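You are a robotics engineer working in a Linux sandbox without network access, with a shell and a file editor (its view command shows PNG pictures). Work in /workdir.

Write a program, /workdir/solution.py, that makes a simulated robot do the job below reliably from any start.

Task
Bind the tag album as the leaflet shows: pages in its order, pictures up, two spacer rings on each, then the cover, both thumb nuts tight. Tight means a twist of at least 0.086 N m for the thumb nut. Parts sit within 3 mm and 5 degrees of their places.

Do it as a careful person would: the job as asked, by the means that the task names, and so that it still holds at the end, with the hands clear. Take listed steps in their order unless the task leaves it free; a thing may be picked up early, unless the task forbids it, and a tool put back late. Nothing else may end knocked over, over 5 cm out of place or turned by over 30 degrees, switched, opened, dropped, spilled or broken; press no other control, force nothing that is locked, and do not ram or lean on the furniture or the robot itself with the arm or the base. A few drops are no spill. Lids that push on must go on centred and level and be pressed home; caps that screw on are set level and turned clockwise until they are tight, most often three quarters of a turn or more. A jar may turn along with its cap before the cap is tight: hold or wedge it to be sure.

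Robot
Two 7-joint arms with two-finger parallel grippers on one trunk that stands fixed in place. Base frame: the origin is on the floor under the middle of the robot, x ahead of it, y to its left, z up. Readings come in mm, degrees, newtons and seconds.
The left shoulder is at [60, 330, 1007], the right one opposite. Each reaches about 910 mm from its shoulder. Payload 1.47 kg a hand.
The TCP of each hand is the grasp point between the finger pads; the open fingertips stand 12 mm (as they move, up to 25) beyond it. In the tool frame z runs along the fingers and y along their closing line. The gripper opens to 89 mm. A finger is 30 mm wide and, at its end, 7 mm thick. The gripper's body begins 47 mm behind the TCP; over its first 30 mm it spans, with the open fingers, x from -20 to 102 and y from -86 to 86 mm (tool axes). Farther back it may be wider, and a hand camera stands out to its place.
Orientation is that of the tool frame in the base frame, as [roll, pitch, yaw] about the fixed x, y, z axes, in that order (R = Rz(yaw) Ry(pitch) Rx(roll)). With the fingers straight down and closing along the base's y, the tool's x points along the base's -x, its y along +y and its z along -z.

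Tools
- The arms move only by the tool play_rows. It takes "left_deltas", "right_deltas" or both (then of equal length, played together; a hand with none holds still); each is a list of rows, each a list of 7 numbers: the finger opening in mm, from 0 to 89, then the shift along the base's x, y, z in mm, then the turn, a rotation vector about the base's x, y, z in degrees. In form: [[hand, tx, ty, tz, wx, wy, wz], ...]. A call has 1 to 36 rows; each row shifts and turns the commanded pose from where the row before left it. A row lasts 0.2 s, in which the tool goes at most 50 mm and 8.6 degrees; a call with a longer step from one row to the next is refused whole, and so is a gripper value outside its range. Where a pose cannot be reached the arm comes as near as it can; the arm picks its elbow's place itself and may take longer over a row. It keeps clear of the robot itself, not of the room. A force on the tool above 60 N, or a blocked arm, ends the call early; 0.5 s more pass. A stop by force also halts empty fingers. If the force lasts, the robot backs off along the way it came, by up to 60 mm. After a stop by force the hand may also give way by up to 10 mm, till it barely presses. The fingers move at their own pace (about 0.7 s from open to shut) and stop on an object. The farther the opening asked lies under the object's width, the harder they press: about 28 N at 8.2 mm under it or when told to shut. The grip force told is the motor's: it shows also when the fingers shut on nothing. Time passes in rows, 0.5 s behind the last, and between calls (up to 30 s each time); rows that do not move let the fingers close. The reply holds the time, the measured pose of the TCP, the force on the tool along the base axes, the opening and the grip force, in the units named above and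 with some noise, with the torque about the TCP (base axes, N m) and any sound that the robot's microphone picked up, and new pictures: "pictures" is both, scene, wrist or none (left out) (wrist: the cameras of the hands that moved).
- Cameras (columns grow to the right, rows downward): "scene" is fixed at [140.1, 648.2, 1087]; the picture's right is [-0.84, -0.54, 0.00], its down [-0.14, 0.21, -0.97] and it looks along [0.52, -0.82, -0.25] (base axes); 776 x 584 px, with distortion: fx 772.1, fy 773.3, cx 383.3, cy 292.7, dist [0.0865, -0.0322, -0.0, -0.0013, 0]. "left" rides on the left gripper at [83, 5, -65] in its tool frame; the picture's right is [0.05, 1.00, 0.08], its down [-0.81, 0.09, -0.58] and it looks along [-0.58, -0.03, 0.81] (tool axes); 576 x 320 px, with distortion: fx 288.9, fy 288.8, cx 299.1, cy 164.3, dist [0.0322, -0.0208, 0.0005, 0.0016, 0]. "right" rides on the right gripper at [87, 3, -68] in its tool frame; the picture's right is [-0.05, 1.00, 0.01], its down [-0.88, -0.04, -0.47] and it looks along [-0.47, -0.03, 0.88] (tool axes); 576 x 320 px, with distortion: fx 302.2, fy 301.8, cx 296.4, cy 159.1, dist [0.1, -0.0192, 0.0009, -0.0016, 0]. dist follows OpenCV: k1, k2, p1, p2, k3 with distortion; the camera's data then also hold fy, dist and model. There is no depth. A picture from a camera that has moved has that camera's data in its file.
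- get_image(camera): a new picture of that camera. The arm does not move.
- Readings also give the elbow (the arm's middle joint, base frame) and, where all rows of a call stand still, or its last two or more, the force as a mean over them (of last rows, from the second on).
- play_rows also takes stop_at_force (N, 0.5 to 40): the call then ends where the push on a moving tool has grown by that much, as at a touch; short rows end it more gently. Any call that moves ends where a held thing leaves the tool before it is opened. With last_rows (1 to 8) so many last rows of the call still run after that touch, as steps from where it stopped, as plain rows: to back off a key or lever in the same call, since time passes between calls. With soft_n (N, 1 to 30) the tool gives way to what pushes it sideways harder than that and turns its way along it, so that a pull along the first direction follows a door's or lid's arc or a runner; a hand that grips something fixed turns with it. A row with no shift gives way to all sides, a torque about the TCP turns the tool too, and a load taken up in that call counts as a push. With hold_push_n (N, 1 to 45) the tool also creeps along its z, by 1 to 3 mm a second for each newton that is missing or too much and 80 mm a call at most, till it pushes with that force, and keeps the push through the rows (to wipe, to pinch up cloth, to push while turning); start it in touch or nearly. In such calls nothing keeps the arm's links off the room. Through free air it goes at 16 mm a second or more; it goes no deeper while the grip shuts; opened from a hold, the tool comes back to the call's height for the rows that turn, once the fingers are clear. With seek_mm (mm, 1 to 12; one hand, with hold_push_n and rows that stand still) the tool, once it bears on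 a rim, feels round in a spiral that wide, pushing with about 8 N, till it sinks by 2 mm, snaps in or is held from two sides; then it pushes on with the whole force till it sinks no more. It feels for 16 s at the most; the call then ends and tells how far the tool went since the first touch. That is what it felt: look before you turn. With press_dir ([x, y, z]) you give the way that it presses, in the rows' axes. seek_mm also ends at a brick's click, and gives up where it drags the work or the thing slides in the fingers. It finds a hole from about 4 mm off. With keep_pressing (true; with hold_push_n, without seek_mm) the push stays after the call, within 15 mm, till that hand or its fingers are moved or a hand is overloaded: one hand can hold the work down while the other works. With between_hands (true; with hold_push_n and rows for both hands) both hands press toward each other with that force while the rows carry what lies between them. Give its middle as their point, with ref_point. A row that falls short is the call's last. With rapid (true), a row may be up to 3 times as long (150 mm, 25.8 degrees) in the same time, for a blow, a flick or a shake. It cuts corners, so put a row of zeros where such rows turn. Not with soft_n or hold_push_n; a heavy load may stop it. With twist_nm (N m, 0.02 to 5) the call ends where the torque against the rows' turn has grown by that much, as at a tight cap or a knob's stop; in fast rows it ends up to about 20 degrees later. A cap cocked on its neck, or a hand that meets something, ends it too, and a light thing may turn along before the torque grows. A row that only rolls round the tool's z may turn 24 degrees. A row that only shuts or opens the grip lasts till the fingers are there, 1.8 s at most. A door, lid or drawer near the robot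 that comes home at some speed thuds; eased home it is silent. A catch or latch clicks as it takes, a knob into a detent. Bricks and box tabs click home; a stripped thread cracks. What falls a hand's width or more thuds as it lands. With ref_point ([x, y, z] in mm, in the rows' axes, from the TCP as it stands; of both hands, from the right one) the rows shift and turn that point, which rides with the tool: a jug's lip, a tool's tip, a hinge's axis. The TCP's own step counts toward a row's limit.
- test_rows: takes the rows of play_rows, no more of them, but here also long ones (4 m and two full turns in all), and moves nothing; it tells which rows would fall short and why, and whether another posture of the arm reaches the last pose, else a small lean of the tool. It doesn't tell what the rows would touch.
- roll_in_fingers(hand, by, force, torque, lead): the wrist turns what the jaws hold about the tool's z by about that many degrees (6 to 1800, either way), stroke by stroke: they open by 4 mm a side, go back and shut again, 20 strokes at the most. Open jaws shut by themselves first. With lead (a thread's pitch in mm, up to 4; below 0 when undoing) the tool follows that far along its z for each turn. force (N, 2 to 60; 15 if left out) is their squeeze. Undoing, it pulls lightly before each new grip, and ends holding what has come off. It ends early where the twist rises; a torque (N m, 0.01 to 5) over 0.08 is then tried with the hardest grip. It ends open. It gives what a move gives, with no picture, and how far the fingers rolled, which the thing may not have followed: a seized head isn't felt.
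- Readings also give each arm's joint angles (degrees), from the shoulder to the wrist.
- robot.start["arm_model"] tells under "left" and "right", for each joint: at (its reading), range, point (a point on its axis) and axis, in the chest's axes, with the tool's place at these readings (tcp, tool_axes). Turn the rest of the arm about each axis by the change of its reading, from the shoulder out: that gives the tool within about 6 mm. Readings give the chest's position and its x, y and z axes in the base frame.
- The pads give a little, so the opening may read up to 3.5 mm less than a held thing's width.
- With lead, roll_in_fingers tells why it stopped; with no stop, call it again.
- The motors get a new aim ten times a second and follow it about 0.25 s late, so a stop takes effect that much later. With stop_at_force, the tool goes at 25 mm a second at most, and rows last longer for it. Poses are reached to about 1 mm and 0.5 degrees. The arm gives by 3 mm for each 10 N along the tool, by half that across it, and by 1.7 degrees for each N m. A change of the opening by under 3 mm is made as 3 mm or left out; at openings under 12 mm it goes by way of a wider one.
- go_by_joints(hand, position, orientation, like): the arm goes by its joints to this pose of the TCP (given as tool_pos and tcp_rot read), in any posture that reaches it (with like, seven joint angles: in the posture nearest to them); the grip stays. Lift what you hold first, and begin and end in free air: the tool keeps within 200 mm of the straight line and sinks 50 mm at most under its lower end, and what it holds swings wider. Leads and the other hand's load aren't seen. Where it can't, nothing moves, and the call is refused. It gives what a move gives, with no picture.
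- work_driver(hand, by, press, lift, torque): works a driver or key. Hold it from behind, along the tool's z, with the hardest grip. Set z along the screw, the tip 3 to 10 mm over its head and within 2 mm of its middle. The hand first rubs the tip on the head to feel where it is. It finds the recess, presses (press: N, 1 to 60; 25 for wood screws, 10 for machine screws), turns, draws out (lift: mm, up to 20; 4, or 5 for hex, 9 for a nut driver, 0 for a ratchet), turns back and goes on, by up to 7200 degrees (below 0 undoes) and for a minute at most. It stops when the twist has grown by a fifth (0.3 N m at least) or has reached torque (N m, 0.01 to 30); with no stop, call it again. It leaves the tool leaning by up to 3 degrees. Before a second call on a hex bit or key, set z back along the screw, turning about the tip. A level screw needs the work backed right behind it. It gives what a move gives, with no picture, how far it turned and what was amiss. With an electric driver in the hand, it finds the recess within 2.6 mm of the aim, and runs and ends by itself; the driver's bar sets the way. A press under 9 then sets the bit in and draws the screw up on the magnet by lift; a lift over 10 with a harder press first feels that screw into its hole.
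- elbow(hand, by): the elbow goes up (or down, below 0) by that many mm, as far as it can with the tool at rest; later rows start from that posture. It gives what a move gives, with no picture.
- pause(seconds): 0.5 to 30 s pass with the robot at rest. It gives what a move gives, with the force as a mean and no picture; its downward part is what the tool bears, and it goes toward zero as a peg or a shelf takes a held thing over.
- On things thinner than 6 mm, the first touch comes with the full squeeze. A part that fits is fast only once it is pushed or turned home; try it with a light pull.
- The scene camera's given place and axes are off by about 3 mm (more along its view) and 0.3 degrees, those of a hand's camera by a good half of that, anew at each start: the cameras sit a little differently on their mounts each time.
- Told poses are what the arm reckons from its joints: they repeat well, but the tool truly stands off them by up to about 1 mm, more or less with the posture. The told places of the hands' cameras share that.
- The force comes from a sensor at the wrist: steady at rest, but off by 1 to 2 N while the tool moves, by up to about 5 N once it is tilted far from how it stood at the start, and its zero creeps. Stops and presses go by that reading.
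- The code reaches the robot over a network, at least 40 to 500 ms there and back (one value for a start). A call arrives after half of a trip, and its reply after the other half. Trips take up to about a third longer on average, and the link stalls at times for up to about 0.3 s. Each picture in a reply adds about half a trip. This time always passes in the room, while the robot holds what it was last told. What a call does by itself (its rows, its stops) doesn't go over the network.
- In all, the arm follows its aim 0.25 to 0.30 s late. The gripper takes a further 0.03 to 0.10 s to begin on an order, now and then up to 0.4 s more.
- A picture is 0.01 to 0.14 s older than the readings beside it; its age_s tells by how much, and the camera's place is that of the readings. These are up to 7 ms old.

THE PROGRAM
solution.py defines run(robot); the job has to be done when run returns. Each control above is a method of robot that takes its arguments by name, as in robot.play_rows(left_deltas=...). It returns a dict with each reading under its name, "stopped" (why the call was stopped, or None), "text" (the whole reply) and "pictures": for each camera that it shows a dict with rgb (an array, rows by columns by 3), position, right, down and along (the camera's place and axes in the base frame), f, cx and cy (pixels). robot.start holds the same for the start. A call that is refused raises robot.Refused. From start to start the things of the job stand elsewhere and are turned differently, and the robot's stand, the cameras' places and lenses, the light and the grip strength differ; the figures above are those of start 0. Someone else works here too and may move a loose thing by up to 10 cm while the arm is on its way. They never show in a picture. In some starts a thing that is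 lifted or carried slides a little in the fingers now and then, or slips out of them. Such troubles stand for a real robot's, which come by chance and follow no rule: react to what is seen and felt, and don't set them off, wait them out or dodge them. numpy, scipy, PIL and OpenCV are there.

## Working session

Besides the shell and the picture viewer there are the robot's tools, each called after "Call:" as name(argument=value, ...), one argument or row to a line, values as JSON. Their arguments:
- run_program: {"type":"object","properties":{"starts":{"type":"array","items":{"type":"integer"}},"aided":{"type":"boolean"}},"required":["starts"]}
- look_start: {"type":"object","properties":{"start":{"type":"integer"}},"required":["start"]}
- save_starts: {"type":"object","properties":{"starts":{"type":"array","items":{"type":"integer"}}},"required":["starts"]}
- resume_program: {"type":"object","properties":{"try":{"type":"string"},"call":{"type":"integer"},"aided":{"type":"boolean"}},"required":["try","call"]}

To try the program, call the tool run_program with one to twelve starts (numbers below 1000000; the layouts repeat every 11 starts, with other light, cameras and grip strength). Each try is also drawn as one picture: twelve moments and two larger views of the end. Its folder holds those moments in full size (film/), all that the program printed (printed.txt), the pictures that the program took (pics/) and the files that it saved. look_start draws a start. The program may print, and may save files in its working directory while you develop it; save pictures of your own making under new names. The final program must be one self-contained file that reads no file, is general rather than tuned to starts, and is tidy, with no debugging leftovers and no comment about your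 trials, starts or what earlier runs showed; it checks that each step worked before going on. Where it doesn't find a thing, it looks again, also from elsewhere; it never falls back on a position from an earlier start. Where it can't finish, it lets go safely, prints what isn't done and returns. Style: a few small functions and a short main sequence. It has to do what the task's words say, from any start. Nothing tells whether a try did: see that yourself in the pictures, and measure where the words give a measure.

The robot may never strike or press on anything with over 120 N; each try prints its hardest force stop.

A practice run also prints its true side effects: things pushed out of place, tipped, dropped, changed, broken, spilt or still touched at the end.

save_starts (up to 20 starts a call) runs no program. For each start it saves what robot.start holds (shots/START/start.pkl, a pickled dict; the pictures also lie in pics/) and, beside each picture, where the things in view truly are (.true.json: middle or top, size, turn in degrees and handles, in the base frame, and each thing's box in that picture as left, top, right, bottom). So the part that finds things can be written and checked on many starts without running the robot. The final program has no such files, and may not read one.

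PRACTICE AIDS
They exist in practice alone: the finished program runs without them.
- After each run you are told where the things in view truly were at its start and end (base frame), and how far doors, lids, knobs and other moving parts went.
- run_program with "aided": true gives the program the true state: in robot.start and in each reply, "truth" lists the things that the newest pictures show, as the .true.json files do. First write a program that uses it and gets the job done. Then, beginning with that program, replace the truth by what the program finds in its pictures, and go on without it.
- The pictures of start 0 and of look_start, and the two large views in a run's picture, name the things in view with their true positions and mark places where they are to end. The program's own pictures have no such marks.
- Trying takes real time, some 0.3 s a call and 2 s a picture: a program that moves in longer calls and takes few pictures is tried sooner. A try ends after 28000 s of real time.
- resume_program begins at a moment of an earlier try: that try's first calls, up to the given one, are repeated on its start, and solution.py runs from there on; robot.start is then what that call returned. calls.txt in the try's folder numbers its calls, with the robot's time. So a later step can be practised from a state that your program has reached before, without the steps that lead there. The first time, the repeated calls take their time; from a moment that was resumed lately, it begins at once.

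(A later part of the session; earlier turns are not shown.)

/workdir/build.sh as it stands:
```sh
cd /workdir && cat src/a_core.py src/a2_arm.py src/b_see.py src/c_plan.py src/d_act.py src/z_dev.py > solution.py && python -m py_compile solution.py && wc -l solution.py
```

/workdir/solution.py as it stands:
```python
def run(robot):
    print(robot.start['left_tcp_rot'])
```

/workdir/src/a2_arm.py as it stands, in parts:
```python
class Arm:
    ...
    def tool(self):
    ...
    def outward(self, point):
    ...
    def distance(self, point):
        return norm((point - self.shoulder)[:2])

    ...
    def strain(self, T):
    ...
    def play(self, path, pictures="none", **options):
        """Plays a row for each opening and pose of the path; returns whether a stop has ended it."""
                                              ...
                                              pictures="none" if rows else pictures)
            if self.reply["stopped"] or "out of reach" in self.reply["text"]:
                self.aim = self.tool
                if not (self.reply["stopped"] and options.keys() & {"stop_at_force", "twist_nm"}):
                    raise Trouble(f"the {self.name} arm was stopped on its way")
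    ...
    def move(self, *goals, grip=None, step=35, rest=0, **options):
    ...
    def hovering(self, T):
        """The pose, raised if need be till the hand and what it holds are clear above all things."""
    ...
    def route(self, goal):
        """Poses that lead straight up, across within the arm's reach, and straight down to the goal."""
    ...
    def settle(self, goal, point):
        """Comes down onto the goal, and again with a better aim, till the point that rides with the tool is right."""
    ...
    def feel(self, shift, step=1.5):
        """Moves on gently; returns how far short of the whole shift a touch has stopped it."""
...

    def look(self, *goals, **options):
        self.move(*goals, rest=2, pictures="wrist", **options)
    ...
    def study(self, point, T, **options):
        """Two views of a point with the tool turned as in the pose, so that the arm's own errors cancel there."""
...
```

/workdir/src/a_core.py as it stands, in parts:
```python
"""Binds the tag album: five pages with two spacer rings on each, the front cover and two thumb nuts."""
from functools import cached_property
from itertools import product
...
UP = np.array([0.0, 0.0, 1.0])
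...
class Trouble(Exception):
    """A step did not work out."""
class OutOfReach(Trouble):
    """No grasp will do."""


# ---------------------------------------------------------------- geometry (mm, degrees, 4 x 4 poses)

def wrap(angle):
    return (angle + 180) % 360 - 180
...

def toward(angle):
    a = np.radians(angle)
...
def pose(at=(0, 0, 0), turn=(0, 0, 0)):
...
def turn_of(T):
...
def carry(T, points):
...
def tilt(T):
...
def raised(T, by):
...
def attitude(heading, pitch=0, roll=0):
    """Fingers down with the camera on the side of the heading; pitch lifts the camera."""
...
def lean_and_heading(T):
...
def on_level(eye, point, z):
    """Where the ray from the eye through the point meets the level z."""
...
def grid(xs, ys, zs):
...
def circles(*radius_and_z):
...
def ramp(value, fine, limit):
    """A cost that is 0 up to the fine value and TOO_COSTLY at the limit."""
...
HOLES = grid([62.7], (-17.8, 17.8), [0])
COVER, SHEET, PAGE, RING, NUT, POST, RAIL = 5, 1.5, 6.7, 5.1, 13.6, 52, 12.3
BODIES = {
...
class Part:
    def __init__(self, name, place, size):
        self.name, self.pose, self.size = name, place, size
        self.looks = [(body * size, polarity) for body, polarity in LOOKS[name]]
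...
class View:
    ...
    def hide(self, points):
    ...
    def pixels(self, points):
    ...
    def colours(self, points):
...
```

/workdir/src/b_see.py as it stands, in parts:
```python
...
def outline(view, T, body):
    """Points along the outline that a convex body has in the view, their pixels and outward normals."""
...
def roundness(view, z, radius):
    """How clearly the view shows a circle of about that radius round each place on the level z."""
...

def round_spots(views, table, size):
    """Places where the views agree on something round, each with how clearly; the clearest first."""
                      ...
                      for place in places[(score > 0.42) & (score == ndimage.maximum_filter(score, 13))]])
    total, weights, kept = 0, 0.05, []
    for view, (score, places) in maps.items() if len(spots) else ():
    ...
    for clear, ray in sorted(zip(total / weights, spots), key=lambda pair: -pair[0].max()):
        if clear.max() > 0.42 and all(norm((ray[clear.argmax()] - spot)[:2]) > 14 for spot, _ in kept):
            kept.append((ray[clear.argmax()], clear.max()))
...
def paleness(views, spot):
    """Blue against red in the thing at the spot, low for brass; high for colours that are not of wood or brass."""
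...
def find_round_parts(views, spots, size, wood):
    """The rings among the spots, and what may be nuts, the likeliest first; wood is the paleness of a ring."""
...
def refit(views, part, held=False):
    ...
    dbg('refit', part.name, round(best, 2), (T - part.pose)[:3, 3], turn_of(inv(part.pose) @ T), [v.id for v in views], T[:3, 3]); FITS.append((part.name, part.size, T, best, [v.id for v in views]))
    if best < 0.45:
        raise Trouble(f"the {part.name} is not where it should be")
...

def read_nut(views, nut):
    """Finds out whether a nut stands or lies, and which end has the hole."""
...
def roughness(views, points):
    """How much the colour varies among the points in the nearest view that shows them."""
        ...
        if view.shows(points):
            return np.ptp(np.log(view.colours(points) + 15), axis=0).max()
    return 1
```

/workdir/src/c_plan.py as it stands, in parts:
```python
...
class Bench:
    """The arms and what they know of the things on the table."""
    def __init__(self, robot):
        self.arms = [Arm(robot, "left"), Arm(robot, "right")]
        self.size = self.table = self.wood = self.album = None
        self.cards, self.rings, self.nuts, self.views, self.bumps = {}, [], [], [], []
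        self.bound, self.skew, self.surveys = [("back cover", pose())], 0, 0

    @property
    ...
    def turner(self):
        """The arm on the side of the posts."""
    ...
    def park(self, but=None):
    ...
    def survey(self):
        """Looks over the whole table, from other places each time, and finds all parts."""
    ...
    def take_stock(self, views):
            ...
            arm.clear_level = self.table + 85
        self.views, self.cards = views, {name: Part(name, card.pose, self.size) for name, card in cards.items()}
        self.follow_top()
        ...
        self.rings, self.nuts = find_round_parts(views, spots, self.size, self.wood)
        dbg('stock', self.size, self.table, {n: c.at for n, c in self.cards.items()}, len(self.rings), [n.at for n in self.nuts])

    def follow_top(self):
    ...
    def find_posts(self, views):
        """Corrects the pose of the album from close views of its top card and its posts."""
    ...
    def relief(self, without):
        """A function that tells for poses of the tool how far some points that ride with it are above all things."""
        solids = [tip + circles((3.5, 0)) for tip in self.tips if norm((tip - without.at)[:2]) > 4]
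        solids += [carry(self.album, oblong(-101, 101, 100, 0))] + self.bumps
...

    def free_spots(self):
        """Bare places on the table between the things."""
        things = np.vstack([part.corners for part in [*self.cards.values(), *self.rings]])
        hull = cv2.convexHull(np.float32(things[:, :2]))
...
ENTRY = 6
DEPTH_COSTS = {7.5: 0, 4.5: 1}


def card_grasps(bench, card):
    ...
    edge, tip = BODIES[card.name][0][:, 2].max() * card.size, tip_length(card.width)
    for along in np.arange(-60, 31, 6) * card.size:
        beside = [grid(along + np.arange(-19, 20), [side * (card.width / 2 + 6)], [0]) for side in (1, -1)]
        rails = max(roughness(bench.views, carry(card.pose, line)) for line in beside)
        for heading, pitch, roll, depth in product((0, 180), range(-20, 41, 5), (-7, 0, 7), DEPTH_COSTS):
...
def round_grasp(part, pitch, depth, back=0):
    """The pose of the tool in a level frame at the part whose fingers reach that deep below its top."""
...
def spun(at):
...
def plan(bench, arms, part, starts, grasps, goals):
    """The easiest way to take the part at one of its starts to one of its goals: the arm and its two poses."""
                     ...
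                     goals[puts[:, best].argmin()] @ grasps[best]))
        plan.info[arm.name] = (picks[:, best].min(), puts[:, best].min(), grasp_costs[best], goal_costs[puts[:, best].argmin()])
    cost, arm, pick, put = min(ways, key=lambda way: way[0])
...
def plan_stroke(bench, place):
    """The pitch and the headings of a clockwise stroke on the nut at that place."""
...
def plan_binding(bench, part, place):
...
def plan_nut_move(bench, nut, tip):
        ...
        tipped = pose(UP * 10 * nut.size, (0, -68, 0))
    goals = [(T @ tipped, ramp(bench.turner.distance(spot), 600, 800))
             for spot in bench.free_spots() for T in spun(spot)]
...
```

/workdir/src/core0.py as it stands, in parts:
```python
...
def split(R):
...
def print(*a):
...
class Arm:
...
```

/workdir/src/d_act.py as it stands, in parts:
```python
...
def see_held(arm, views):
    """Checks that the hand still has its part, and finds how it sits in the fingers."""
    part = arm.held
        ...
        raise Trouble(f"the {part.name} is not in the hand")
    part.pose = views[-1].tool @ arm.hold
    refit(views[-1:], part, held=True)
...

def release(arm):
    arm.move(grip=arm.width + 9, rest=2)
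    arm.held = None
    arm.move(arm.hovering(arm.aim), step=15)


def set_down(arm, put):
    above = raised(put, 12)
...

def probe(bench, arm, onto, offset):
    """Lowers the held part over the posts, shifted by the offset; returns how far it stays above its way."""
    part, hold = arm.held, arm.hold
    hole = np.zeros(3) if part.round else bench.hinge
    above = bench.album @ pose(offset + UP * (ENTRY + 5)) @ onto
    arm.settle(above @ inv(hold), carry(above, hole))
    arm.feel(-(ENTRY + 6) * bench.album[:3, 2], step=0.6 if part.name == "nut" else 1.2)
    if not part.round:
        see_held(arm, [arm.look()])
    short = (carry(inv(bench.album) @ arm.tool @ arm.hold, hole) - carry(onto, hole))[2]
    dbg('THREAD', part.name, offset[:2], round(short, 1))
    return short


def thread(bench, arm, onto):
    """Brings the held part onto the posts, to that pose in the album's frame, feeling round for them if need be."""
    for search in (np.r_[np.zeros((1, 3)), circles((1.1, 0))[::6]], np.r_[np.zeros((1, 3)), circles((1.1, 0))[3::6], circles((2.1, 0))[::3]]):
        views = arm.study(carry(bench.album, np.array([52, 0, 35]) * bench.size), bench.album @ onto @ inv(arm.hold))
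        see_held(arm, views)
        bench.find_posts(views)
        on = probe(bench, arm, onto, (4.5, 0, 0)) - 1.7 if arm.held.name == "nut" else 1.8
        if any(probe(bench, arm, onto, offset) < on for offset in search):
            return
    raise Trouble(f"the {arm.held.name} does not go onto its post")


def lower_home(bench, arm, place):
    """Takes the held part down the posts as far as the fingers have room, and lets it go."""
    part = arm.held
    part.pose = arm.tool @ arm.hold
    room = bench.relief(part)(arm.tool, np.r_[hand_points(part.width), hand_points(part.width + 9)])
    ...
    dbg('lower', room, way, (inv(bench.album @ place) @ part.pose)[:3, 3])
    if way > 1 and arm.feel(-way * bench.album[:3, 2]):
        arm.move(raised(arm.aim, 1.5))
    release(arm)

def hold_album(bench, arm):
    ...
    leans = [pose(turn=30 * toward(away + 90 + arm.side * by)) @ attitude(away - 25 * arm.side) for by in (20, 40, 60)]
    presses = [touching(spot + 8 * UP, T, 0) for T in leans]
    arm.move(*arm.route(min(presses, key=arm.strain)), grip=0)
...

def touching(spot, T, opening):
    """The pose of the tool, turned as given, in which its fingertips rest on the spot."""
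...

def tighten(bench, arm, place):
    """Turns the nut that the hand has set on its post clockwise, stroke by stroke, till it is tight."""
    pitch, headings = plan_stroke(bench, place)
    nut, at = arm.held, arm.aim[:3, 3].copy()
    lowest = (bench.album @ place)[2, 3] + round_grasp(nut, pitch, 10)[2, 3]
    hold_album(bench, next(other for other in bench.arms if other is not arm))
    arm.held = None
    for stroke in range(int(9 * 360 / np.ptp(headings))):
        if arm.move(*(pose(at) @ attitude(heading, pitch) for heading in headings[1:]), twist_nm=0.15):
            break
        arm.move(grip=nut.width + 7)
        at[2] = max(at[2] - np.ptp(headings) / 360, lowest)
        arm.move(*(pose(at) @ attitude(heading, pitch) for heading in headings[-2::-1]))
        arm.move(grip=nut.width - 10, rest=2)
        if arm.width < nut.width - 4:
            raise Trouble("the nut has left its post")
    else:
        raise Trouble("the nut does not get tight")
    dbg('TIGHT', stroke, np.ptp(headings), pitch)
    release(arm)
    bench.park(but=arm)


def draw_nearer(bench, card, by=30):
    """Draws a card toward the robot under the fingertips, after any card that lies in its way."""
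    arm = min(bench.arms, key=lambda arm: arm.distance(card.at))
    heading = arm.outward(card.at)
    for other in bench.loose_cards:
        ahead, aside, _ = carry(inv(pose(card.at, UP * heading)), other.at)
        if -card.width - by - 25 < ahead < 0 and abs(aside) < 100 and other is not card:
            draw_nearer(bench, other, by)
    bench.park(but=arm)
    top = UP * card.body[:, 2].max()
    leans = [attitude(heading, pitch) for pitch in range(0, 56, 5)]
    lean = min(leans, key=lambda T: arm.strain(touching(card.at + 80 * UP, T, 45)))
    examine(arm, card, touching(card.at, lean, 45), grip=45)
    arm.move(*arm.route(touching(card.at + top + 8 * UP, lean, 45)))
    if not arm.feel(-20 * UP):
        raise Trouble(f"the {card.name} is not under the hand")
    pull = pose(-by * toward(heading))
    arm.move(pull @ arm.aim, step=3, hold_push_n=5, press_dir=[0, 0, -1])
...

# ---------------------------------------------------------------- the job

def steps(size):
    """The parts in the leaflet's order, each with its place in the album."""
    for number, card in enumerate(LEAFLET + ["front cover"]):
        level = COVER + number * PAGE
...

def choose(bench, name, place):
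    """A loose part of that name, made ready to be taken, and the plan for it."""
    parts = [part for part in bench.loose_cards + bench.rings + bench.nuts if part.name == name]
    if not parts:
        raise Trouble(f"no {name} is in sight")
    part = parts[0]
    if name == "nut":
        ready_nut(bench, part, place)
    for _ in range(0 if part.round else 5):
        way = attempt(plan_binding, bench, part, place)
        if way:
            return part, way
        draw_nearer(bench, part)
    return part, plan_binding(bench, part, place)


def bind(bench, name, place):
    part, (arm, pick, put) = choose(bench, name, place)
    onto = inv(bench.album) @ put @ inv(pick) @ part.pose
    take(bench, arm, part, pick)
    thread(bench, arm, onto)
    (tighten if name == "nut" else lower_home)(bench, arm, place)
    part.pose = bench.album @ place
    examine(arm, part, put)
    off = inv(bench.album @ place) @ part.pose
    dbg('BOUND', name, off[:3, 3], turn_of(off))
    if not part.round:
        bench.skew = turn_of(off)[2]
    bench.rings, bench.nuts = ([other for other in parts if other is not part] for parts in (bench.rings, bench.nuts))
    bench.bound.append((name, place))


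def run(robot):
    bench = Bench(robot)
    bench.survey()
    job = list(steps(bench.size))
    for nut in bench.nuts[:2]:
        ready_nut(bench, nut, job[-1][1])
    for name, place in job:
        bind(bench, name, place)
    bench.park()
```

```bash
cd /workdir/tmp; python - <<'E'
from ed import sub
sub('a_core','''    """No grasp will do."""
''','''    """No grasp will do."""


class NotThere(Trouble):
    """A part does not show where it was expected."""
''','self.name, self.pose, self.size = name, place, size','self.name, self.pose, self.size, self.views = name, place, size, views',
'def __init__(self, name, place, size):','def __init__(self, name, place, size, views=()):',
'from functools import','from contextlib import suppress\nfrom functools import',
'''def toward(angle):''','''def apart(a, b):
    """The distance as seen from above."""
    return norm((a - b)[..., :2], axis=-1)


def toward(angle):''')
sub('a2_arm','''            if self.reply["stopped"] or "out of reach" in self.reply["text"]:
                self.aim = self.tool
''','''            if self.held and not -8 < self.width - self.held.width < 3:
                lost, self.held, self.aim = self.held, None, self.tool
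                raise Trouble(f"the {lost.name} is not in the hand")
            if self.reply["stopped"] or "out of reach" in self.reply["text"]:
                self.aim = self.tool
''','return norm((point - self.shoulder)[:2])','return apart(point, self.shoulder)',
'''    def look(self''','''    def press(self, T, shift=0):
        """Presses the fingertips on what they touch in the pose, and drags it by the shift and no farther."""
        self.move(*self.route(raised(T, 10)))
        self.move(raised(T, 4), step=2, rest=3)
        goal, push = self.tool[:3, 3] + shift, dict(hold_push_n=6, press_dir=[0, 0, -1], keep_pressing=True)
        self.move(rest=6, **push)
        if abs(self.tool - T)[2, 3] > 8:
            raise Trouble(f"there is nothing under the {self.name} hand")
        for _ in range(2):
            self.move(pose((goal - self.tool[:3, 3]) * (1, 1, 0)) @ self.aim, step=3, rest=3, **push)

    def rise(self):
        self.move(raised(self.aim, 15), step=5)
        self.move(self.hovering(self.aim))

    def look(self''')
sub('b_see',('def round_spots','    total, weights'),'''def round_spots(views, table, top, size):
    """Places between the two levels where the views agree on something round, and how clearly; the clearest first."""
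    z = table + 15
    maps = {view: roundness(view, z, 8.4 * size) for view in views}
    spots = np.array([[on_level(view.eye, place, level) for level in np.arange(table + 3, top, 3)]
                      for view, (score, places) in maps.items()
                      for place in places[(score > 0.42) & (score == ndimage.maximum_filter(score, 13))]])
''','all(norm((ray[clear.argmax()] - spot)[:2]) > 14 for','all(apart(ray[clear.argmax()], spot) > 14 for',
('    if best < 0.45:','def read_nut'),'''    if best > 0.55:
        part.pose, part.views = T, views
    elif not (held and part.round):
        raise NotThere(f"the {part.name} is not where it should be")


''','''            return np.ptp(np.log(view.colours(points) + 15), axis=0).max()
    return 1
''','''            return np.ptp(np.log(view.colours(points) + 15), axis=0).max()
    return 1


def rail_heading(card, cards, heading):
    """The direction, near that heading, in which the rails under the card run on between the cards."""
    patch = card.at + grid(range(-90, 91, 2), range(-90, 91, 2), [0])
    for view, other in product(card.views, cards):
        view.hide(carry(other.pose, other.body * 1.1))

    def change(angle):
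        steps = [view.colours(patch + 8 * toward(angle)) - view.colours(patch) for view in card.views]
        return np.nanmean(np.square(steps)) + ramp(abs(angle - heading), 0, 40)

    return min(heading + np.arange(-40, 41), key=change)
''')
sub('c_plan','''self.bound, self.skew, self.surveys = [("back cover", pose())], 0, 0''',
'''self.bound, self.skew, self.surveys, self.duds = [("back cover", pose())], 0, 0, []''',
'self.size = self.table = self.wood = self.album = None','self.size = self.table = self.wood = self.album = self.wanted = self.threaded = None',
('        self.views, self.cards = views, {','        dbg('),'''        self.views = views
        self.cards = {name: Part(name, card.pose, self.size, views) for name, card in cards.items()}
        self.follow_top()
        spots = [(spot, clear) for spot, clear in round_spots(views, self.table, cards[top].at[2] + 26, self.size)
                 if apart(self.tips, spot).min() > 12]
        self.wood = self.wood or np.median([paleness(views, spot) for spot, _ in spots[:9]])
        rings, nuts = find_round_parts(views, spots, self.size, self.wood)
        rings.sort(key=lambda ring: norm(carry(inv(self.album), ring.at) * (1, 2, 0)))
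        self.rings, self.nuts = (sorted(parts, key=lambda part: sum(apart(part.at, dud) < 8 for dud in self.duds))
                                 for parts in (rings, nuts))
''','if norm((tip - without.at)[:2]) > 4]','if apart(tip, without.at) > 4]',
('    def free_spots','\n\n# ------'),'''    def free_spots(self, T):
        """The pose as it would be at each bare place on the table between the things, with its cost."""
        things = np.vstack([part.corners for part in [*self.cards.values(), *self.rings]])
        self.extent = cv2.convexHull(np.float32(np.r_[things[:, None, :2], self.extent]))
        patch = circles((6, 0), (15, 0), (24, 0), (32, 0))
        spots = [(spot, roughness(self.views, patch + spot))
                 for spot in grid(range(450, 850, 20), range(-400, 401, 20), [self.table])
                 if cv2.pointPolygonTest(self.extent, tuple(spot[:2]), False) > 0]
        bare = min(rough for _, rough in spots) + 0.2
        return [(turned @ T, ramp(self.turner.distance(spot), 600, 800))
                for spot, rough in spots if rough < bare for turned in spun(spot)]
''','roughness(bench.views, carry(card.pose, line))','roughness(card.views, carry(card.pose, line))',
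'DEPTH_COSTS = {7.5: 0, 4.5: 1}\n','',
'''    for along in np.arange(-60, 31, 6)''','''    depths = {7.5: 0, 4.5: 1, edge - 2: 7}
    for along in np.arange(-60, 31, 6)''','DEPTH_COSTS','depths',
('    goals = [(T @ tipped','plan.info'),'''    return plan(bench, bench.arms, nut, starts, grasps, bench.free_spots(tipped))


def plan_return(bench, arm):
    """The pose in which to let go of the held part: a card where it was taken, a ring or nut at a bare spot."""
    if not arm.held.round:
        return arm.taken_at
    start = pose(carry(arm.aim, arm.hold[:3, 3]))
    return plan(bench, [arm], arm.held, [start], [(inv(start) @ arm.aim, 0)], bench.free_spots(pose(UP * 8)))[2]
''')
# the extent of the things is taken once, at the first survey
sub('c_plan',('        things = np.vstack','        patch ='),'',
'''        dbg('stock''','''        if self.extent is None:
            corners = np.vstack([part.corners for part in [*cards.values(), *rings]])
            self.extent = cv2.convexHull(np.float32(corners[:, :2]))
        dbg('stock''','self.size = self.table = self.wood =','self.size = self.table = self.extent = self.wood =')
sub('d_act',('    """Checks that the hand still','    part.pose = views'),'''    """Finds how the held part sits in the fingers."""
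    part = arm.held
''',
('def release(arm):','def set_down'),'''def release(arm):
    arm.held = None
    arm.move(grip=arm.width + 9, rest=2)
    arm.rise()


''',
('def probe(','def lower_home'),'''def probe(bench, arm, onto, offset):
    """Lowers the held part over the posts, shifted by the offset; returns how far it stays above the pose."""
    part, hold = arm.held, arm.hold
    hole = np.zeros(3) if part.round else bench.hinge
    above = bench.album @ pose(offset + UP * (ENTRY + 5)) @ onto
    arm.settle(above @ inv(hold), carry(above, hole))
    way, step = {"ring": (8, 1.2), "nut": (6, 0.6)}.get(part.name, (6, 1.2))
    arm.feel(-(ENTRY + way) * bench.album[:3, 2], step)
    if not part.round:
        see_held(arm, [arm.look()])
    short = (carry(inv(bench.album) @ arm.tool @ arm.hold, hole) - carry(onto, hole))[2]
    dbg('THREAD', part.name, offset[:2], round(short, 1))
    return short


def thread(bench, arm, onto):
    """Brings the held part onto the posts, to that pose in the album's frame, feeling round for them if need be."""
    name, near, far = arm.held.name, circles((1.1, 0)), circles((2.1, 0))
    for offsets in (near[::6], np.r_[near[3::6], far[::3]]):
        views = arm.study(carry(bench.album, np.array([52, 0, 35]) * bench.size), bench.album @ onto @ inv(arm.hold))
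        see_held(arm, views)
        bench.find_posts(views)
        deep_enough = probe(bench, arm, onto, (4.5, 0, 0)) - 1.7 if name == "nut" else 1.8
        for offset in (0, *offsets):
            if probe(bench, arm, onto, offset) < deep_enough and not (name == "ring" and arm.reply["stopped"]):
                return
    raise Trouble(f"the {name} does not go onto its post")


''',"offset[:2], round(short, 1))","offset, round(short, 1))",
'''    if way > 1 and arm.feel(-way * bench.album[:3, 2]):
        arm.move(raised(arm.aim, 1.5))
''','''    if way > 1:
        arm.feel(-way * bench.album[:3, 2])
''',
('    presses = [touching','def touching'),'''    arm.move(grip=0)
    arm.press(min((touching(spot, T, 0) for T in leans), key=arm.strain))


''',
('def tighten(','# ---------------------------------------------------------------- the job'),'''def tighten(bench, arm, place):
    """Turns the nut that the hand holds on its post clockwise, stroke by stroke, till it is tight."""
    pitch, headings = plan_stroke(bench, place)
    nut, at = arm.held, arm.aim[:3, 3].copy()
    lowest = (bench.album @ place)[2, 3] + round_grasp(nut, pitch, 10)[2, 3]
    shut, wide = nut.width - 10, nut.width + 7

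    def resists(twist):
        """One stroke and a new grip; whether the nut has stopped the stroke with that twist (N m)."""
        turns = [pose(at) @ attitude(heading, pitch) for heading in headings[::2]]
        stopped = arm.play([(shut, T) for T in turns[1:]], rapid=True, twist_nm=twist)
        done = np.argmin([norm(T - arm.aim) for T in turns])
        at[2] = max(at[2] - (headings[0] - headings[2 * done]) / 360 * LEAD, lowest)
        back = [pose(at) @ attitude(heading, pitch) for heading in headings[:2 * done + 1:4][::-1]]
        arm.play([(wide, T) for T in (arm.aim, *back, back[-1])] + [(shut, back[-1])], rapid=True)
        dbg('stroke', twist, stopped, done)
        return stopped

    hold_album(bench, next(other for other in bench.arms if other is not arm))
    strokes = range(int(9 * 360 / np.ptp(headings)))
    if not any(resists(0.1) and (resists(0.16) or resists(0.1)) for _ in strokes):
        raise Trouble("the nut does not get tight")
    release(arm)
    for other in bench.arms:
        other.rise()
    bench.park(but=arm)


def draw_nearer(bench, card, by=30):
    """Draws a card along its rails toward the robot, after any card that lies in its way."""
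    arm = min(bench.arms, key=lambda arm: arm.distance(card.at))
    heading = arm.outward(card.at)
    for other in bench.loose_cards:
        ahead, aside, _ = carry(inv(pose(card.at, UP * heading)), other.at)
        if -card.width - by - 25 < ahead < 0 and abs(aside) < 100 and other is not card:
            draw_nearer(bench, other, by)
    bench.park(but=arm)
    leans = [attitude(heading, pitch) for pitch in range(0, 56, 5)]
    lean = min(leans, key=lambda T: arm.strain(touching(card.at + 80 * UP, T, 45)))
    examine(arm, card, touching(card.at, lean, 45), grip=45)
    pull = -by * toward(rail_heading(card, bench.loose_cards, heading))
    dbg('DRAG', card.name[:2], pull[:2].round())
    arm.press(touching(card.at + UP * card.body[:, 2].max(), lean, 45), pull)
    arm.rise()
    card.pose = pose(pull) @ card.pose
    examine(arm, card, arm.aim)


def ready_nut(bench, nut, place):
    """Sees to it that a nut stands on its hole, off the cards, where the hand that turns it can take it."""
    bench.wanted = nut.at
    for _ in range(7):
        arm = min(bench.arms, key=lambda arm: arm.distance(nut.at))
        bench.park(but=arm)
        T = pose(nut.at) @ attitude(arm.outward(nut.at), np.interp(arm.distance(nut.at), (600, 850), (10, 35)))
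        read_nut(arm.study(nut.at, T, grip=60), nut)
        upright = tilt(nut.pose) < 45
        if upright and nut.at[2] < bench.table + 12:
            with suppress(OutOfReach):
                return plan_binding(bench, nut, place)
        try:
            arm, pick, put = plan_nut_move(bench, nut, tip=not upright)
        except OutOfReach:
            arm, pick, put = plan_nut_move(bench, nut, tip=False)
        dbg('NUTMOVE', round(tilt(nut.pose)))
        take(bench, arm, nut, pick)
        set_down(arm, put)
    raise Trouble("a nut does not stay upright")


def let_go(bench):
    """Puts down what the hands hold, unless it is on the posts, and takes them away."""
    for arm in bench.arms:
        if arm.held and not bench.threaded:
            arm.rise()
            set_down(arm, plan_return(bench, arm))
        elif norm(arm.aim - arm.home) > 1:
            release(arm)
    bench.park()


''',
('def choose(',None),'''def choose(bench, name, place):
    """A loose part of that name, made ready to be taken, and the plan for it."""
    parts = [part for part in bench.loose_cards + bench.rings + bench.nuts if part.name == name]
    if not parts:
        raise Trouble(f"no {name} is in sight")
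    part, bench.wanted = parts[0], parts[0].at
    if name == "nut":
        return part, ready_nut(bench, part, place)
    for _ in range(0 if part.round else 5):
        with suppress(OutOfReach):
            return part, plan_binding(bench, part, place)
        draw_nearer(bench, part)
    return part, plan_binding(bench, part, place)


def fetch(bench, name, place):
    """Takes a loose part of that name, threads it on the posts and brings it home."""
    bench.threaded = None
    part, (arm, pick, put) = choose(bench, name, place)
    onto = inv(bench.album) @ put @ inv(pick) @ part.pose
    take(bench, arm, part, pick)
    thread(bench, arm, onto)
    bench.threaded = arm, put
    bench.rings, bench.nuts = ([other for other in parts if other is not part] for parts in (bench.rings, bench.nuts))
    (tighten if name == "nut" else lower_home)(bench, arm, place)


def on_posts(bench, name, place):
    """The part that was last threaded, as close views show it; None if it is not on the posts."""
    part = Part(name, bench.album @ place, bench.size)
    with suppress(NotThere):
        if bench.threaded:
            arm, put = bench.threaded
            examine(arm, part, put)
            return part if apart(part.at, carry(bench.album, place[:3, 3])) < 5 else None


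def bind(bench, name, place):
    """Adds a part to the album, going on from where a trouble has left it, and checks how it sits."""
    part = name in ("ring", "nut") and on_posts(bench, name, place)
    if not part:
        fetch(bench, name, place)
    elif name == "nut":
        pitch, headings = plan_stroke(bench, place)
        grasp(bench, bench.turner, part, pose(part.at, UP * headings[0]) @ round_grasp(part, pitch, 9))
        tighten(bench, bench.turner, place)
    part = on_posts(bench, name, place)
    if not part:
        raise Trouble(f"the {name} is not on the posts")
    off = inv(bench.album @ place) @ part.pose
    dbg('BOUND', name, off[:3, 3], turn_of(off))
    if norm(off[:3, 3] * (1, 1, 0.7)) > 3 or norm(turn_of(off)) > 3:
        raise Trouble(f"the {name} does not sit in its place")
    if not part.round:
        bench.cards[name], bench.skew = part, turn_of(off)[2]
    bench.bound.append((name, place))
    bench.threaded = None


def work(bench):
    """Looks over the table, gets the nuts out of the way and binds the parts that are still loose."""
    bench.survey()
    todo = list(steps(bench.size))[len(bench.bound) - 1:]
    if len(bench.bound) == 1:
        for nut in bench.nuts[:2]:
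            with suppress(OutOfReach, NotThere):
                ready_nut(bench, nut, todo[-1][1])
    for name, place in todo:
        bind(bench, name, place)


def run(robot):
    bench, names = Bench(robot), [name for name, _ in steps(1)]
    for _ in range(ROUNDS):
        try:
            work(bench)
        except (Trouble, robot.Refused) as trouble:
            print(f"Trouble: {trouble}")
            dbg('TROUBLE', trouble, traceback.format_exc()[-900:])
            bench.duds.append(bench.wanted)
        with suppress(Trouble, robot.Refused):
            let_go(bench)
        if len(bench.bound) > len(names):
            print("The album is bound.")
            return
    print("Not done:", ", ".join(names[len(bench.bound) - 1:]))
''','''# ---------------------------------------------------------------- the job
''','''# ---------------------------------------------------------------- the job

ROUNDS = 10

''')
sub('a_core','COVER, SHEET, PAGE, RING, NUT, POST, RAIL = 5, 1.5, 6.7, 5.1, 13.6, 52, 12.3','COVER, SHEET, PAGE, RING, NUT, POST, RAIL, LEAD = 5, 1.5, 6.7, 5.1, 13.6, 52, 12.3, 1')
sub('c_plan','self.album = self.wanted = self.threaded = None','self.album = self.threaded = None',
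'''self.bound, self.skew, self.surveys, self.duds = [("back cover", pose())], 0, 0, []''','''self.bound, self.skew, self.surveys = [("back cover", pose())], 0, 0
        self.wanted, self.duds = np.zeros(3), []''')
E
cd ..; sh build.sh; python -m pyflakes solution.py 2>/dev/null | head; cat > tmp/t25.py <<'E'
import sys;sys.path.insert(0,'tmp')
from off import *
import warnings;warnings.simplefilter('ignore')
boot(globals());dbg=lambda *a:0
arms,V=load_run(globals(),'014_start2',True)
for n,s,T,m,ids in pickle.load(open('runs/014_start2/fits.pkl','rb')):
    if 'draw' in V[ids[0]].tag:
        c=Part(n,T,s,[V[i] for i in ids]);h=arms['left'].outward(c.at);t=time.time();print(c.at,h,rail_heading(c,[c],h),time.time()-t)
for st in range(11,22):
    b,V,T=bench_of(globals(),st)
    print(st%11,[(int(c.at[0]),int(c.at[1]),round(rail_heading(Part(c.name,c.pose,1,sorted(b.views,key=lambda v:norm(v.eye-c.at))[:2]),b.loose_cards,min(b.arms,key=lambda a:a.distance(c.at)).outward(c.at)))) for c in sorted(b.loose_cards,key=lambda c:c.at[1])],len(b.free_spots(pose()))//24)
E
python tmp/t25.py
```

```text
1203 solution.py
[866.74 392.45 746.24] 4.4264261373385425 18.42642613733854 0.10066556930541992
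[838.02 390.24 746.29] 4.4271033149732375 18.427103314973238 0.10002684593200684
[837.77 390.14 746.44] 4.421820242581618 18.421820242581617 0.10450053215026855
[809.43 387.73 746.04] 4.404614360294444 18.404614360294445 0.10314321517944336
[809.67 387.39 745.73] 4.377334456571699 19.3773344565717 0.1051783561706543
[780.01 385.09 744.41] 4.375737215860352 18.37573721586035 0.1007845401763916
0 [(631, -461, 2), (725, -460, 1), (807, -458, -1), (749, 69, -34), (675, 127, -37), (615, 174, -34)] 75
1 [(668, -308, 3), (757, -291, 4), (575, -280, 46), (574, 295, -44), (672, 312, 2), (754, 314, -2)] 24
2 [(654, -257, 47), (752, -251, 47), (553, -246, 50), (686, 322, 15), (775, 358, 18), (866, 390, 19)] 62
3 [(705, -219, -2), (885, -200, 3), (794, -198, 0), (600, 383, 24), (676, 419, 26), (750, 445, 28)] 71
4 [(785, -363, -10), (690, -304, -18), (605, -278, -17), (761, 216, -49), (664, 235, -13), (580, 260, -48)] 30
5 [(658, -396, -6), (753, -386, 35), (561, -367, 36), (621, 183, -55), (716, 187, 9), (817, 200, 7)] 31
6 [(756, -391, 35), (680, -339, -15), (593, -311, -13), (767, 252, -30), (687, 297, -30), (614, 337, -27)] 45
7 [(737, -172, -11), (658, -166, -10), (575, -160, 58), (747, 365, 1), (572, 369, 44), (655, 369, 3)] 11
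8 [(582, -223, 51), (671, -184, 17), (791, -161, 19), (673, 367, -13), (760, 374, 44), (547, 387, -15)] 34
9 [(724, -496, 26), (652, -452, -15), (569, -430, -16), (671, 104, -54), (758, 112, -57), (844, 114, -4)] 72
10 [(653, -194, 3), (747, -181, -28), (836, -136, -26), (589, 358, 19), (666, 386, -35), (752, 418, 16)] 44
```

```bash
cd /workdir/tmp; python - <<'E'
from ed import sub
sub('b_see',('    patch = card.at + grid(range(-90',None),'''    for view, other in product(card.views, cards):
        view.hide(carry(other.pose, other.body * 1.1))

    def sharpness(angle):
        patch = carry(pose(card.at, UP * angle), grid(range(-70, 71, 2), range(-70, 71, 2), [0]).reshape(71, 71, 3))
        across = np.vstack([np.diff(np.log(view.colours(patch) + 15), axis=1) for view in card.views])
        return np.sum(np.nansum(across.clip(-0.15, 0.15), axis=0) ** 2)

    return max(heading + np.arange(-35, 36), key=sharpness)
''')
E
cd ..; python tmp/t25.py | cut -c1-130
```

```text
[866.74 392.45 746.24] 4.4264261373385425 19.42642613733854 0.10785579681396484
[838.02 390.24 746.29] 4.4271033149732375 18.427103314973238 0.11879777908325195
[837.77 390.14 746.44] 4.421820242581618 19.421820242581617 0.10797810554504395
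[809.43 387.73 746.04] 4.404614360294444 19.404614360294445 0.10328507423400879
[809.67 387.39 745.73] 4.377334456571699 19.3773344565717 0.10269522666931152
[780.01 385.09 744.41] 4.375737215860352 19.37573721586035 0.10690641403198242
0 [(631, -461, 1), (725, -460, 2), (807, -458, 3), (749, 69, -37), (675, 127, -38), (615, 174, -38)] 75
1 [(668, -308, 3), (757, -291, 3), (575, -280, 4), (574, 295, 3), (672, 312, 2), (754, 314, 32)] 24
2 [(654, -257, -4), (752, -251, -3), (553, -246, -4), (686, 322, 19), (775, 358, 19), (866, 390, 19)] 62
3 [(705, -219, 2), (885, -200, 2), (794, -198, 1), (600, 383, 23), (676, 419, 24), (750, 445, 24)] 71
4 [(785, -363, 32), (690, -304, -17), (605, -278, -16), (761, 216, -12), (664, 235, -13), (580, 260, -13)] 30
5 [(658, -396, -8), (753, -386, 15), (561, -367, -7), (621, 183, -49), (716, 187, 10), (817, 200, 10)] 31
6 [(756, -391, 30), (680, -339, -12), (593, -311, -11), (767, 252, -30), (687, 297, -30), (614, 337, -30)] 45
7 [(737, -172, -3), (658, -166, -4), (575, -160, -3), (747, 365, 1), (572, 369, 0), (655, 369, 1)] 11
8 [(582, -223, 16), (671, -184, 17), (791, -161, 17), (673, 367, -12), (760, 374, 39), (547, 387, -12)] 34
9 [(724, -496, -17), (652, -452, -18), (569, -430, -17), (671, 104, -55), (758, 112, 4), (844, 114, 4)] 72
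10 [(653, -194, 3), (747, -181, 3), (836, -136, 4), (589, 358, 20), (666, 386, 19), (752, 418, 19)] 44
```

```bash
cd /workdir/tmp; python - <<'E'
from ed import sub
sub('b_see','grid(range(-70, 71, 2), range(-70, 71, 2), [0]).reshape(71, 71, 3)','grid(range(-80, 50, 2), range(-70, 70, 2), [0]).reshape(-1, 70, 3)')
sub('d_act',('    def resists(twist):','    hold_album(bench, next'),'''    def turned(heading):
        return pose(at) @ attitude(heading, pitch)

    def resists(twist):
        """Takes a new grip and makes a stroke; tells whether the nut has stopped it with that twist (N m)."""
        done = np.argmin([norm(turned(heading) - arm.aim) for heading in headings])
        if done:
            at[2] = max(at[2] - (headings[0] - headings[done]) / 360 * LEAD, lowest)
            back = [arm.aim, *map(turned, headings[:done:4][::-1]), turned(headings[0])]
            arm.play([(wide, T) for T in back] + [(shut, back[-1])], rapid=True)
        return arm.play([(shut, turned(heading)) for heading in headings[2::2]], rapid=True, twist_nm=twist)

''')
sub('z_dev','''_run=run
''','''QUICK=True
_play=Arm.play;STROKES=[]
def _play2(s,path,**k):
    h=lean_and_heading(s.aim)[1];r=_play(s,path,**k)
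    if 'twist_nm' in k:
        STROKES.append(f"{k['twist_nm']}@{wrap(h-lean_and_heading(s.aim)[1]):.0f}" if r else '' if k['twist_nm']<.12 else 'slip')
        return r or QUICK and len(STROKES)>1
    return r
Arm.play=_play2
_tighten=tighten
def tighten(*a):
    try: _tighten(*a)
    finally: dbg('TIGHT',*[f'{i}:{s}' for i,s in enumerate(STROKES) if s],len(STROKES));STROKES.clear()
_steps=steps
def steps(size):
    for n,p in _steps(size): yield n,raised(p,5*(QUICK and n=='nut'))
_run=run
''')
E
cd ..; sh build.sh; python -c "import solution"
```

```text
1220 solution.py
```

Call:
run_program(
  starts=[2,5,3,10],
  aided=true,
)

```text
start 2: the program ran to its end; ended at 1751 s after 779 calls; force stops 0; side effects: none; picture: runs/018_start2/film.png
truly, at the start (base frame, mm): blue page middle [687.0, 324.0, 749.0], turned -71.0 degrees; spacer ring middle [620.0, 33.0, 753.0], turned 89.0 degrees; spacer ring middle [628.0, 72.0, 753.0], turned 83.0 degrees; orange page middle [655.0, -257.0, 749.0], turned -93.0 degrees; spacer ring middle [636.0, 112.0, 753.0], turned -86.0 degrees; spacer ring middle [645.0, 151.0, 753.0], turned 60.0 degrees; purple page middle [775.0, 360.0, 749.0], turned 108.0 degrees; spacer ring middle [565.0, 3.0, 753.0], turned 92.0 degrees; spacer ring middle [573.0, 43.0, 753.0], turned -82.0 degrees; yellow page middle [866.0, 392.0, 749.0], turned 128.0 degrees; spacer ring middle [582.0, 82.0, 753.0], turned -101.0 degrees; spacer ring middle [590.0, 122.0, 753.0], turned 60.0 degrees; red page middle [553.0, -246.0, 749.0], turned 72.0 degrees; spacer ring middle [599.0, 161.0, 753.0], turned 84.0 degrees; spacer ring middle [607.0, 201.0, 753.0], turned 63.0 degrees; front cover middle [752.0, -251.0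, 748.0], turned -83.0 degrees
truly, at the end (base frame, mm): blue page middle [739.0, 45.0, 753.0], turned -94.0 degrees; orange page middle [739.0, 45.0, 759.0], turned -95.0 degrees; purple page middle [738.0, 45.0, 765.0], turned -95.0 degrees; yellow page middle [738.0, 45.0, 772.0], turned -95.0 degrees; red page middle [738.0, 45.0, 778.0], turned -95.0 degrees; front cover middle [737.0, 45.0, 784.0], turned -95.0 degrees; thumb nut middle [760.0, 103.0, 798.0], turned -3.0 degrees; thumb nut middle [630.0, 261.0, 741.0], turned 89.0 degrees; page rest middle [653.0, -262.0, 739.0], turned -94.0 degrees; page rest middle [779.0, 351.0, 739.0], turned -71.0 degrees
Trouble: the nut is not where it should be
Trouble: the nut is not where it should be
Trouble: the nut is not where it should be
Trouble: the nut is not where it should be
Trouble: the nut is not where it should be
Trouble: the nut is not where it should be
Trouble: the nut is not where it should be
Trouble: the nut is not where it should be
Trouble: the nut is not where it should be
Trouble: the nut is not where it should be
Not done: nut

start 5: the program ran to its end; ended at 1183 s after 470 calls; force stops 0; side effects: none; picture: runs/018_start5/film.png
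truly, at the start (base frame, mm): blue page middle [562.0, -367.0, 758.0], turned 70.0 degrees; spacer ring middle [617.0, -138.0, 762.0], turned 84.0 degrees; spacer ring middle [619.0, -96.0, 762.0], turned -100.0 degrees; orange page middle [817.0, 201.0, 758.0], turned 82.0 degrees; spacer ring middle [619.0, -51.0, 762.0], turned 103.0 degrees; spacer ring middle [620.0, -10.0, 762.0], turned 73.0 degrees; purple page middle [753.0, -387.0, 758.0], turned 70.0 degrees; spacer ring middle [575.0, -180.0, 762.0], turned -84.0 degrees; spacer ring middle [575.0, -137.0, 762.0], turned 94.0 degrees; yellow page middle [716.0, 188.0, 758.0], turned 99.0 degrees; spacer ring middle [577.0, -93.0, 762.0], turned -102.0 degrees; spacer ring middle [579.0, -51.0, 762.0], turned 99.0 degrees; red page middle [621.0, 184.0, 758.0], turned 97.0 degrees; spacer ring middle [581.0, -9.0, 762.0], turned -82.0 degrees; spacer ring middle [581.0, 35.0, 762.0], turned -100.0 degrees; front cover middle [658.0, -397.0, 757.0], turned -106.0 degrees
truly, at the end (base frame, mm): blue page middle [560.0, -368.0, 758.0], turned 68.0 degrees; spacer ring middle [617.0, -138.0, 762.0], turned 84.0 degrees; spacer ring middle [619.0, -96.0, 762.0], turned -100.0 degrees; orange page middle [817.0, 201.0, 758.0], turned 82.0 degrees; spacer ring middle [619.0, -51.0, 762.0], turned 103.0 degrees; spacer ring middle [620.0, -10.0, 762.0], turned 73.0 degrees; purple page middle [753.0, -387.0, 758.0], turned 70.0 degrees; spacer ring middle [575.0, -180.0, 762.0], turned -84.0 degrees; spacer ring middle [575.0, -137.0, 762.0], turned 94.0 degrees; yellow page middle [716.0, 188.0, 758.0], turned 99.0 degrees; spacer ring middle [577.0, -93.0, 762.0], turned -102.0 degrees; spacer ring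 middle [579.0, -51.0, 762.0], turned 99.0 degrees; red page middle [621.0, 184.0, 758.0], turned 97.0 degrees; spacer ring middle [581.0, -9.0, 762.0], turned -82.0 degrees; spacer ring middle [581.0, 35.0, 762.0], turned -100.0 degrees; front cover middle [658.0, -397.0, 757.0], turned -106.0 degrees
Trouble: the back cover is not where it should be
Trouble: the back cover is not where it should be
Trouble: the back cover is not where it should be
Trouble: the back cover is not where it should be
Trouble: the back cover is not where it should be
Trouble: the back cover is not where it should be
Trouble: the back cover is not where it should be
Trouble: the back cover is not where it should be
Trouble: the back cover is not where it should be
Trouble: the back cover is not where it should be
Not done: blue page, ring, ring, orange page, ring, ring, purple page, ring, ring, yellow page, ring, ring, red page, ring, ring, front cover, nut, nut

start 3: the program ran to its end; ended at 1531 s after 719 calls; force stops 0; side effects: none; picture: runs/018_start3/film.png
truly, at the start (base frame, mm): blue page middle [601.0, 383.0, 760.0], turned 113.0 degrees; spacer ring middle [614.0, 54.0, 764.0], turned 71.0 degrees; spacer ring middle [620.0, 93.0, 764.0], turned -107.0 degrees; orange page middle [677.0, 420.0, 760.0], turned -61.0 degrees; spacer ring middle [625.0, 133.0, 764.0], turned -117.0 degrees; spacer ring middle [633.0, 173.0, 764.0], turned 82.0 degrees; purple page middle [706.0, -220.0, 760.0], turned 103.0 degrees; spacer ring middle [568.0, 20.0, 764.0], turned -110.0 degrees; spacer ring middle [572.0, 61.0, 764.0], turned -113.0 degrees; yellow page middle [795.0, -200.0, 760.0], turned -92.0 degrees; spacer ring middle [578.0, 100.0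, 764.0], turned 90.0 degrees; spacer ring middle [584.0, 139.0, 764.0], turned 83.0 degrees; red page middle [751.0, 445.0, 760.0], turned -65.0 degrees; spacer ring middle [593.0, 180.0, 764.0], turned -80.0 degrees; spacer ring middle [599.0, 220.0, 764.0], turned -108.0 degrees; front cover middle [885.0, -201.0, 759.0], turned -92.0 degrees
truly, at the end (base frame, mm): blue page middle [705.0, 150.0, 770.0], turned -68.0 degrees; spacer ring middle [698.0, 220.0, 786.0], turned 74.0 degrees; spacer ring middle [698.0, 220.0, 778.0], turned -106.0 degrees; orange page middle [705.0, 151.0, 777.0], turned -68.0 degrees; purple page middle [706.0, 150.0, 785.0], turned -68.0 degrees; spacer ring middle [566.0, 20.0, 764.0], turned -111.0 degrees; spacer ring middle [571.0, 62.0, 764.0], turned -113.0 degrees; yellow page middle [707.0, 151.0, 792.0], turned -67.0 degrees; spacer ring middle [577.0, 100.0, 764.0], turned 90.0 degrees; spacer ring middle [584.0, 140.0, 764.0], turned 83.0 degrees; red page middle [752.0, 445.0, 760.0], turned -65.0 degrees; spacer ring middle [662.0, 206.0, 786.0], turned -48.0 degrees; spacer ring middle [663.0, 206.0, 778.0], turned -110.0 degrees; front cover middle [772.0, -294.0, 759.0], turned -92.0 degrees; thumb nut middle [550.0, 261.0, 753.0], turned -67.0 degrees; thumb nut middle [811.0, 184.0, 753.0], turned -53.0 degrees
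Trouble: the blue page is not where it should be
Trouble: there is no way to take the purple page
Trouble: the yellow page is not in the hand
Trouble: the purple page is not where it should be
Trouble: the purple page is not where it should be
Trouble: the yellow page does not sit in its place
Trouble: no yellow page is in sight
Trouble: the purple page is not where it should be
Trouble: the left arm was stopped on its way
Trouble: the purple page is not where it should be
Not done: yellow page, ring, ring, red page, ring, ring, front cover, nut, nut

start 10: the program ran to its end; ended at 2582 s after 1421 calls; force stops 0; side effects: none; picture: runs/018_start10/film.png
truly, at the start (base frame, mm): blue page middle [589.0, 358.0, 750.0], turned 121.0 degrees; spacer ring middle [654.0, -15.0, 754.0], turned -92.0 degrees; spacer ring middle [647.0, 27.0, 754.0], turned 120.0 degrees; orange page middle [748.0, -181.0, 750.0], turned 108.0 degrees; spacer ring middle [639.0, 69.0, 754.0], turned -57.0 degrees; spacer ring middle [632.0, 112.0, 754.0], turned 88.0 degrees; purple page middle [753.0, 419.0, 750.0], turned 103.0 degrees; spacer ring middle [616.0, -65.0, 754.0], turned -84.0 degrees; spacer ring middle [609.0, -23.0, 754.0], turned 80.0 degrees; yellow page middle [653.0, -195.0, 750.0], turned 102.0 degrees; spacer ring middle [602.0, 20.0, 754.0], turned -73.0 degrees; spacer ring middle [595.0, 62.0, 754.0], turned 91.0 degrees; red page middle [667.0, 386.0, 750.0], turned 110.0 degrees; spacer ring middle [587.0, 105.0, 754.0], turned -68.0 degrees; spacer ring middle [580.0, 147.0, 754.0], turned 97.0 degrees; front cover middle [836.0, -137.0, 749.0], turned -64.0 degrees
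truly, at the end (base frame, mm): blue page middle [726.0, 87.0, 756.0], turned -85.0 degrees; spacer ring middle [702.0, 149.0, 764.0], turned -72.0 degrees; orange page middle [728.0, 87.0, 763.0], turned -84.0 degrees; purple page middle [728.0, 87.0, 770.0], turned -84.0 degrees; yellow page middle [728.0, 87.0, 777.0], turned -84.0 degrees; spacer ring middle [703.0, 149.0, 771.0], turned 91.0 degrees; red page middle [728.0, 87.0, 784.0], turned -84.0 degrees; spacer ring middle [703.0, 150.0, 778.0], turned -68.0 degrees; front cover middle [727.0, 87.0, 790.0], turned -84.0 degrees; thumb nut middle [739.0, 153.0, 806.0], turned 150.0 degrees; thumb nut middle [703.0, 149.0, 806.0], turned -92.0 degrees; page rest middle [672.0, 383.0, 741.0], turned -71.0 degrees
Trouble: the orange page is not where it should be
Trouble: the purple page does not go onto its post
Trouble: the orange page is not where it should be
Trouble: the orange page is not where it should be
Trouble: the orange page is not where it should be
Trouble: the orange page is not where it should be
Trouble: the nut is not in the hand
Trouble: the nut is not where it should be
Trouble: the nut is not where it should be
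Trouble: the nut is not where it should be
Not done: nut
```

```bash
cd /workdir; python tmp/sum.py 018 | sed 's/TROUBLE the //g; s/is not where it should be/NW/g; s/ Traceback[^]]*\]/]/g' | cut -c1-1300; grep -n "refit back" runs/018_start5/out.txt | head -3
```

```text
018_start10 L 10 bl2(1.0,1.2,0.1,-1.2°) ri9 ri17 or1(0.5,-0.4,-0.6,0.2°) ri3 ri16 [orange page NW] [purple page does not go onto its post] [orange page NW] [orange page NW] [orange page NW] [orange page NW] pu41(0.1,-0.6,-0.6,-0.3°) ri3 ri18 ye1(0.4,0.4,0.3,-0.6°) ri17 ri3 re1(0.8,-0.1,0.4,0.0°) ri3 ri17 [DRAG fr [-30.  -2.]] fr1(0.4,0.0,-0.2,-0.2°) [TIGHT 2:slip 3] nu2(z-0.2) [nut is not in the hand d not (name == "ring" and arm.reply] [nut NW     ~~~~^^^^^^^] [nut NW     ~~~~^^^^^^^] [nut NW     ~~~~^^^^^^^] [real 3589.3693256378174 cpu 57.301288214]
018_start2 L 2 [NUTMOVE 0] [NUTMOVE 90] [NUTMOVE 90] bl1(0.8,-0.3,0.9,0.5°) ri1 ri2 or1(0.3,0.1,-0.6,-0.2°) ri1 ri1 pu1(0.2,1.3,0.0,-0.8°) ri1 ri1 [DRAG ye [-28. -10.]] [DRAG ye [-28. -10.]] [DRAG ye [-28. -10.]] ye1(0.8,1.2,1.2,-0.1°) ri1 ri1 re1(0.1,-0.1,0.3,0.5°) ri2 ri1 fr1(-0.1,-0.2,-0.4,-0.4°) [TIGHT 2:slip 3] nu3(z-0.8) [NUTMOVE 90] [nut NW     ~~~~^^^^^^^] [nut NW     ~~~~^^^^^^^] [nut NW     ~~~~^^^^^^^] [nut NW     ~~~~^^^^^^^] [nut NW     ~~~~^^^^^^^] [nut NW     ~~~~^^^^^^^] [nut NW     ~~~~^^^^^^^] [nut NW     ~~~~^^^^^^^] [nut NW     ~~~~^^^^^^^] [NUTMOVE 90] [nut NW    ~~~~~~^^^^^^^^^^^^^^^^^^^] [real 2116.423106431961 cpu 50.004874448]
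018_start3 L 3 [NUTMOVE 0] bl3(0.4,0.4,-0.0,-0.1°) ri3 ri1 [blue page NW] or1(-0.4,-0.1,0.2,-0.1°) ri1 ri3 [DRAG pu [-22. -21.]] [DRAG pu [-22. -20.]] [DRAG pu [-23. -20.]] [DRAG pu [-23. -19.]] [DRAG pu [-24. -18.]] [TROUBLE there is no way to take the purple page ck (most recent call l] pu1(0.4,-0.6,-0.1,-0.0°) ri1 ri2 [yellow page is not in the hand ))] [purple page NW] [purple page NW] ye1(0.2,0.3,-4.5,0.7°) [yellow page does not sit in its place] [TROUBLE no yellow page is in sight] [DRAG ye [-18.  24.]] [DRAG ye [-21.  22.]] [purple page NW] [left arm was stopped on its way ^^^^^^] [purple page NW] [real 1508.8643894195557 cpu 50.40163899]
018_start5 L 5 [back cover NW] [back cover NW] [back cover NW] [back cover NW] [back cover NW] [back cover NW] [back cover NW] [back cover NW] [back cover NW] [back cover NW] [real 908.319091796875 cpu 45.483159875]
54:refit back cover 0.47 [-1.05  0.26 -0.13] [-0.08 -0.19  0.21] [28, 29] [733.34 -88.54 756.95]
142:refit back cover 0.48 [-1.01  0.33 -0.45] [ 0.29 -0.22 -0.  ] [54, 55] [733.04 -88.56 757.26]
232:refit back cover 0.49 [-0.27  0.53  1.51] [ 0.44 -0.26  0.41] [80, 81] [733.82 -88.2  756.27]
```

```bash
cd /workdir; cat > tmp/bad.py <<'E'
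"""bad.py run,run thr maxn: views of poor fits"""
import sys;sys.path.insert(0,'tmp')
from off import *
import warnings;warnings.simplefilter('ignore')
boot(globals())
ims=[];L=[];thr,mx=float(sys.argv[2]),int(sys.argv[3]);flt=sys.argv[4] if len(sys.argv)>4 else ''
for run in sys.argv[1].split(','):
    arms,V=load_run(globals(),run,True);k=0
    for n,s,T,m,ids in pickle.load(open(f'runs/{run}/fits.pkl','rb')):
        if m<thr and k<mx and (flt in n if flt!='card' else ' ' in n):
            k+=1
            for i in ids:
                v=V[i];im=v.picture['rgb'].copy()
                for b,_ in Part(n,T,s).looks:
                    for p in v.pixels(carry(T,outline(v,T,b)[0])): cv2.circle(im,tuple(map(int,p)),0,(0,255,0))
                ims.append(im);L.append(f'{run[9:]} {i} {n} {m:.2f}')
show(ims,4,labels=L,scale=.75)
E
python tmp/bad.py 018_start5,018_start3,018_start10 .55 2 card
```

```text
(no output)
```

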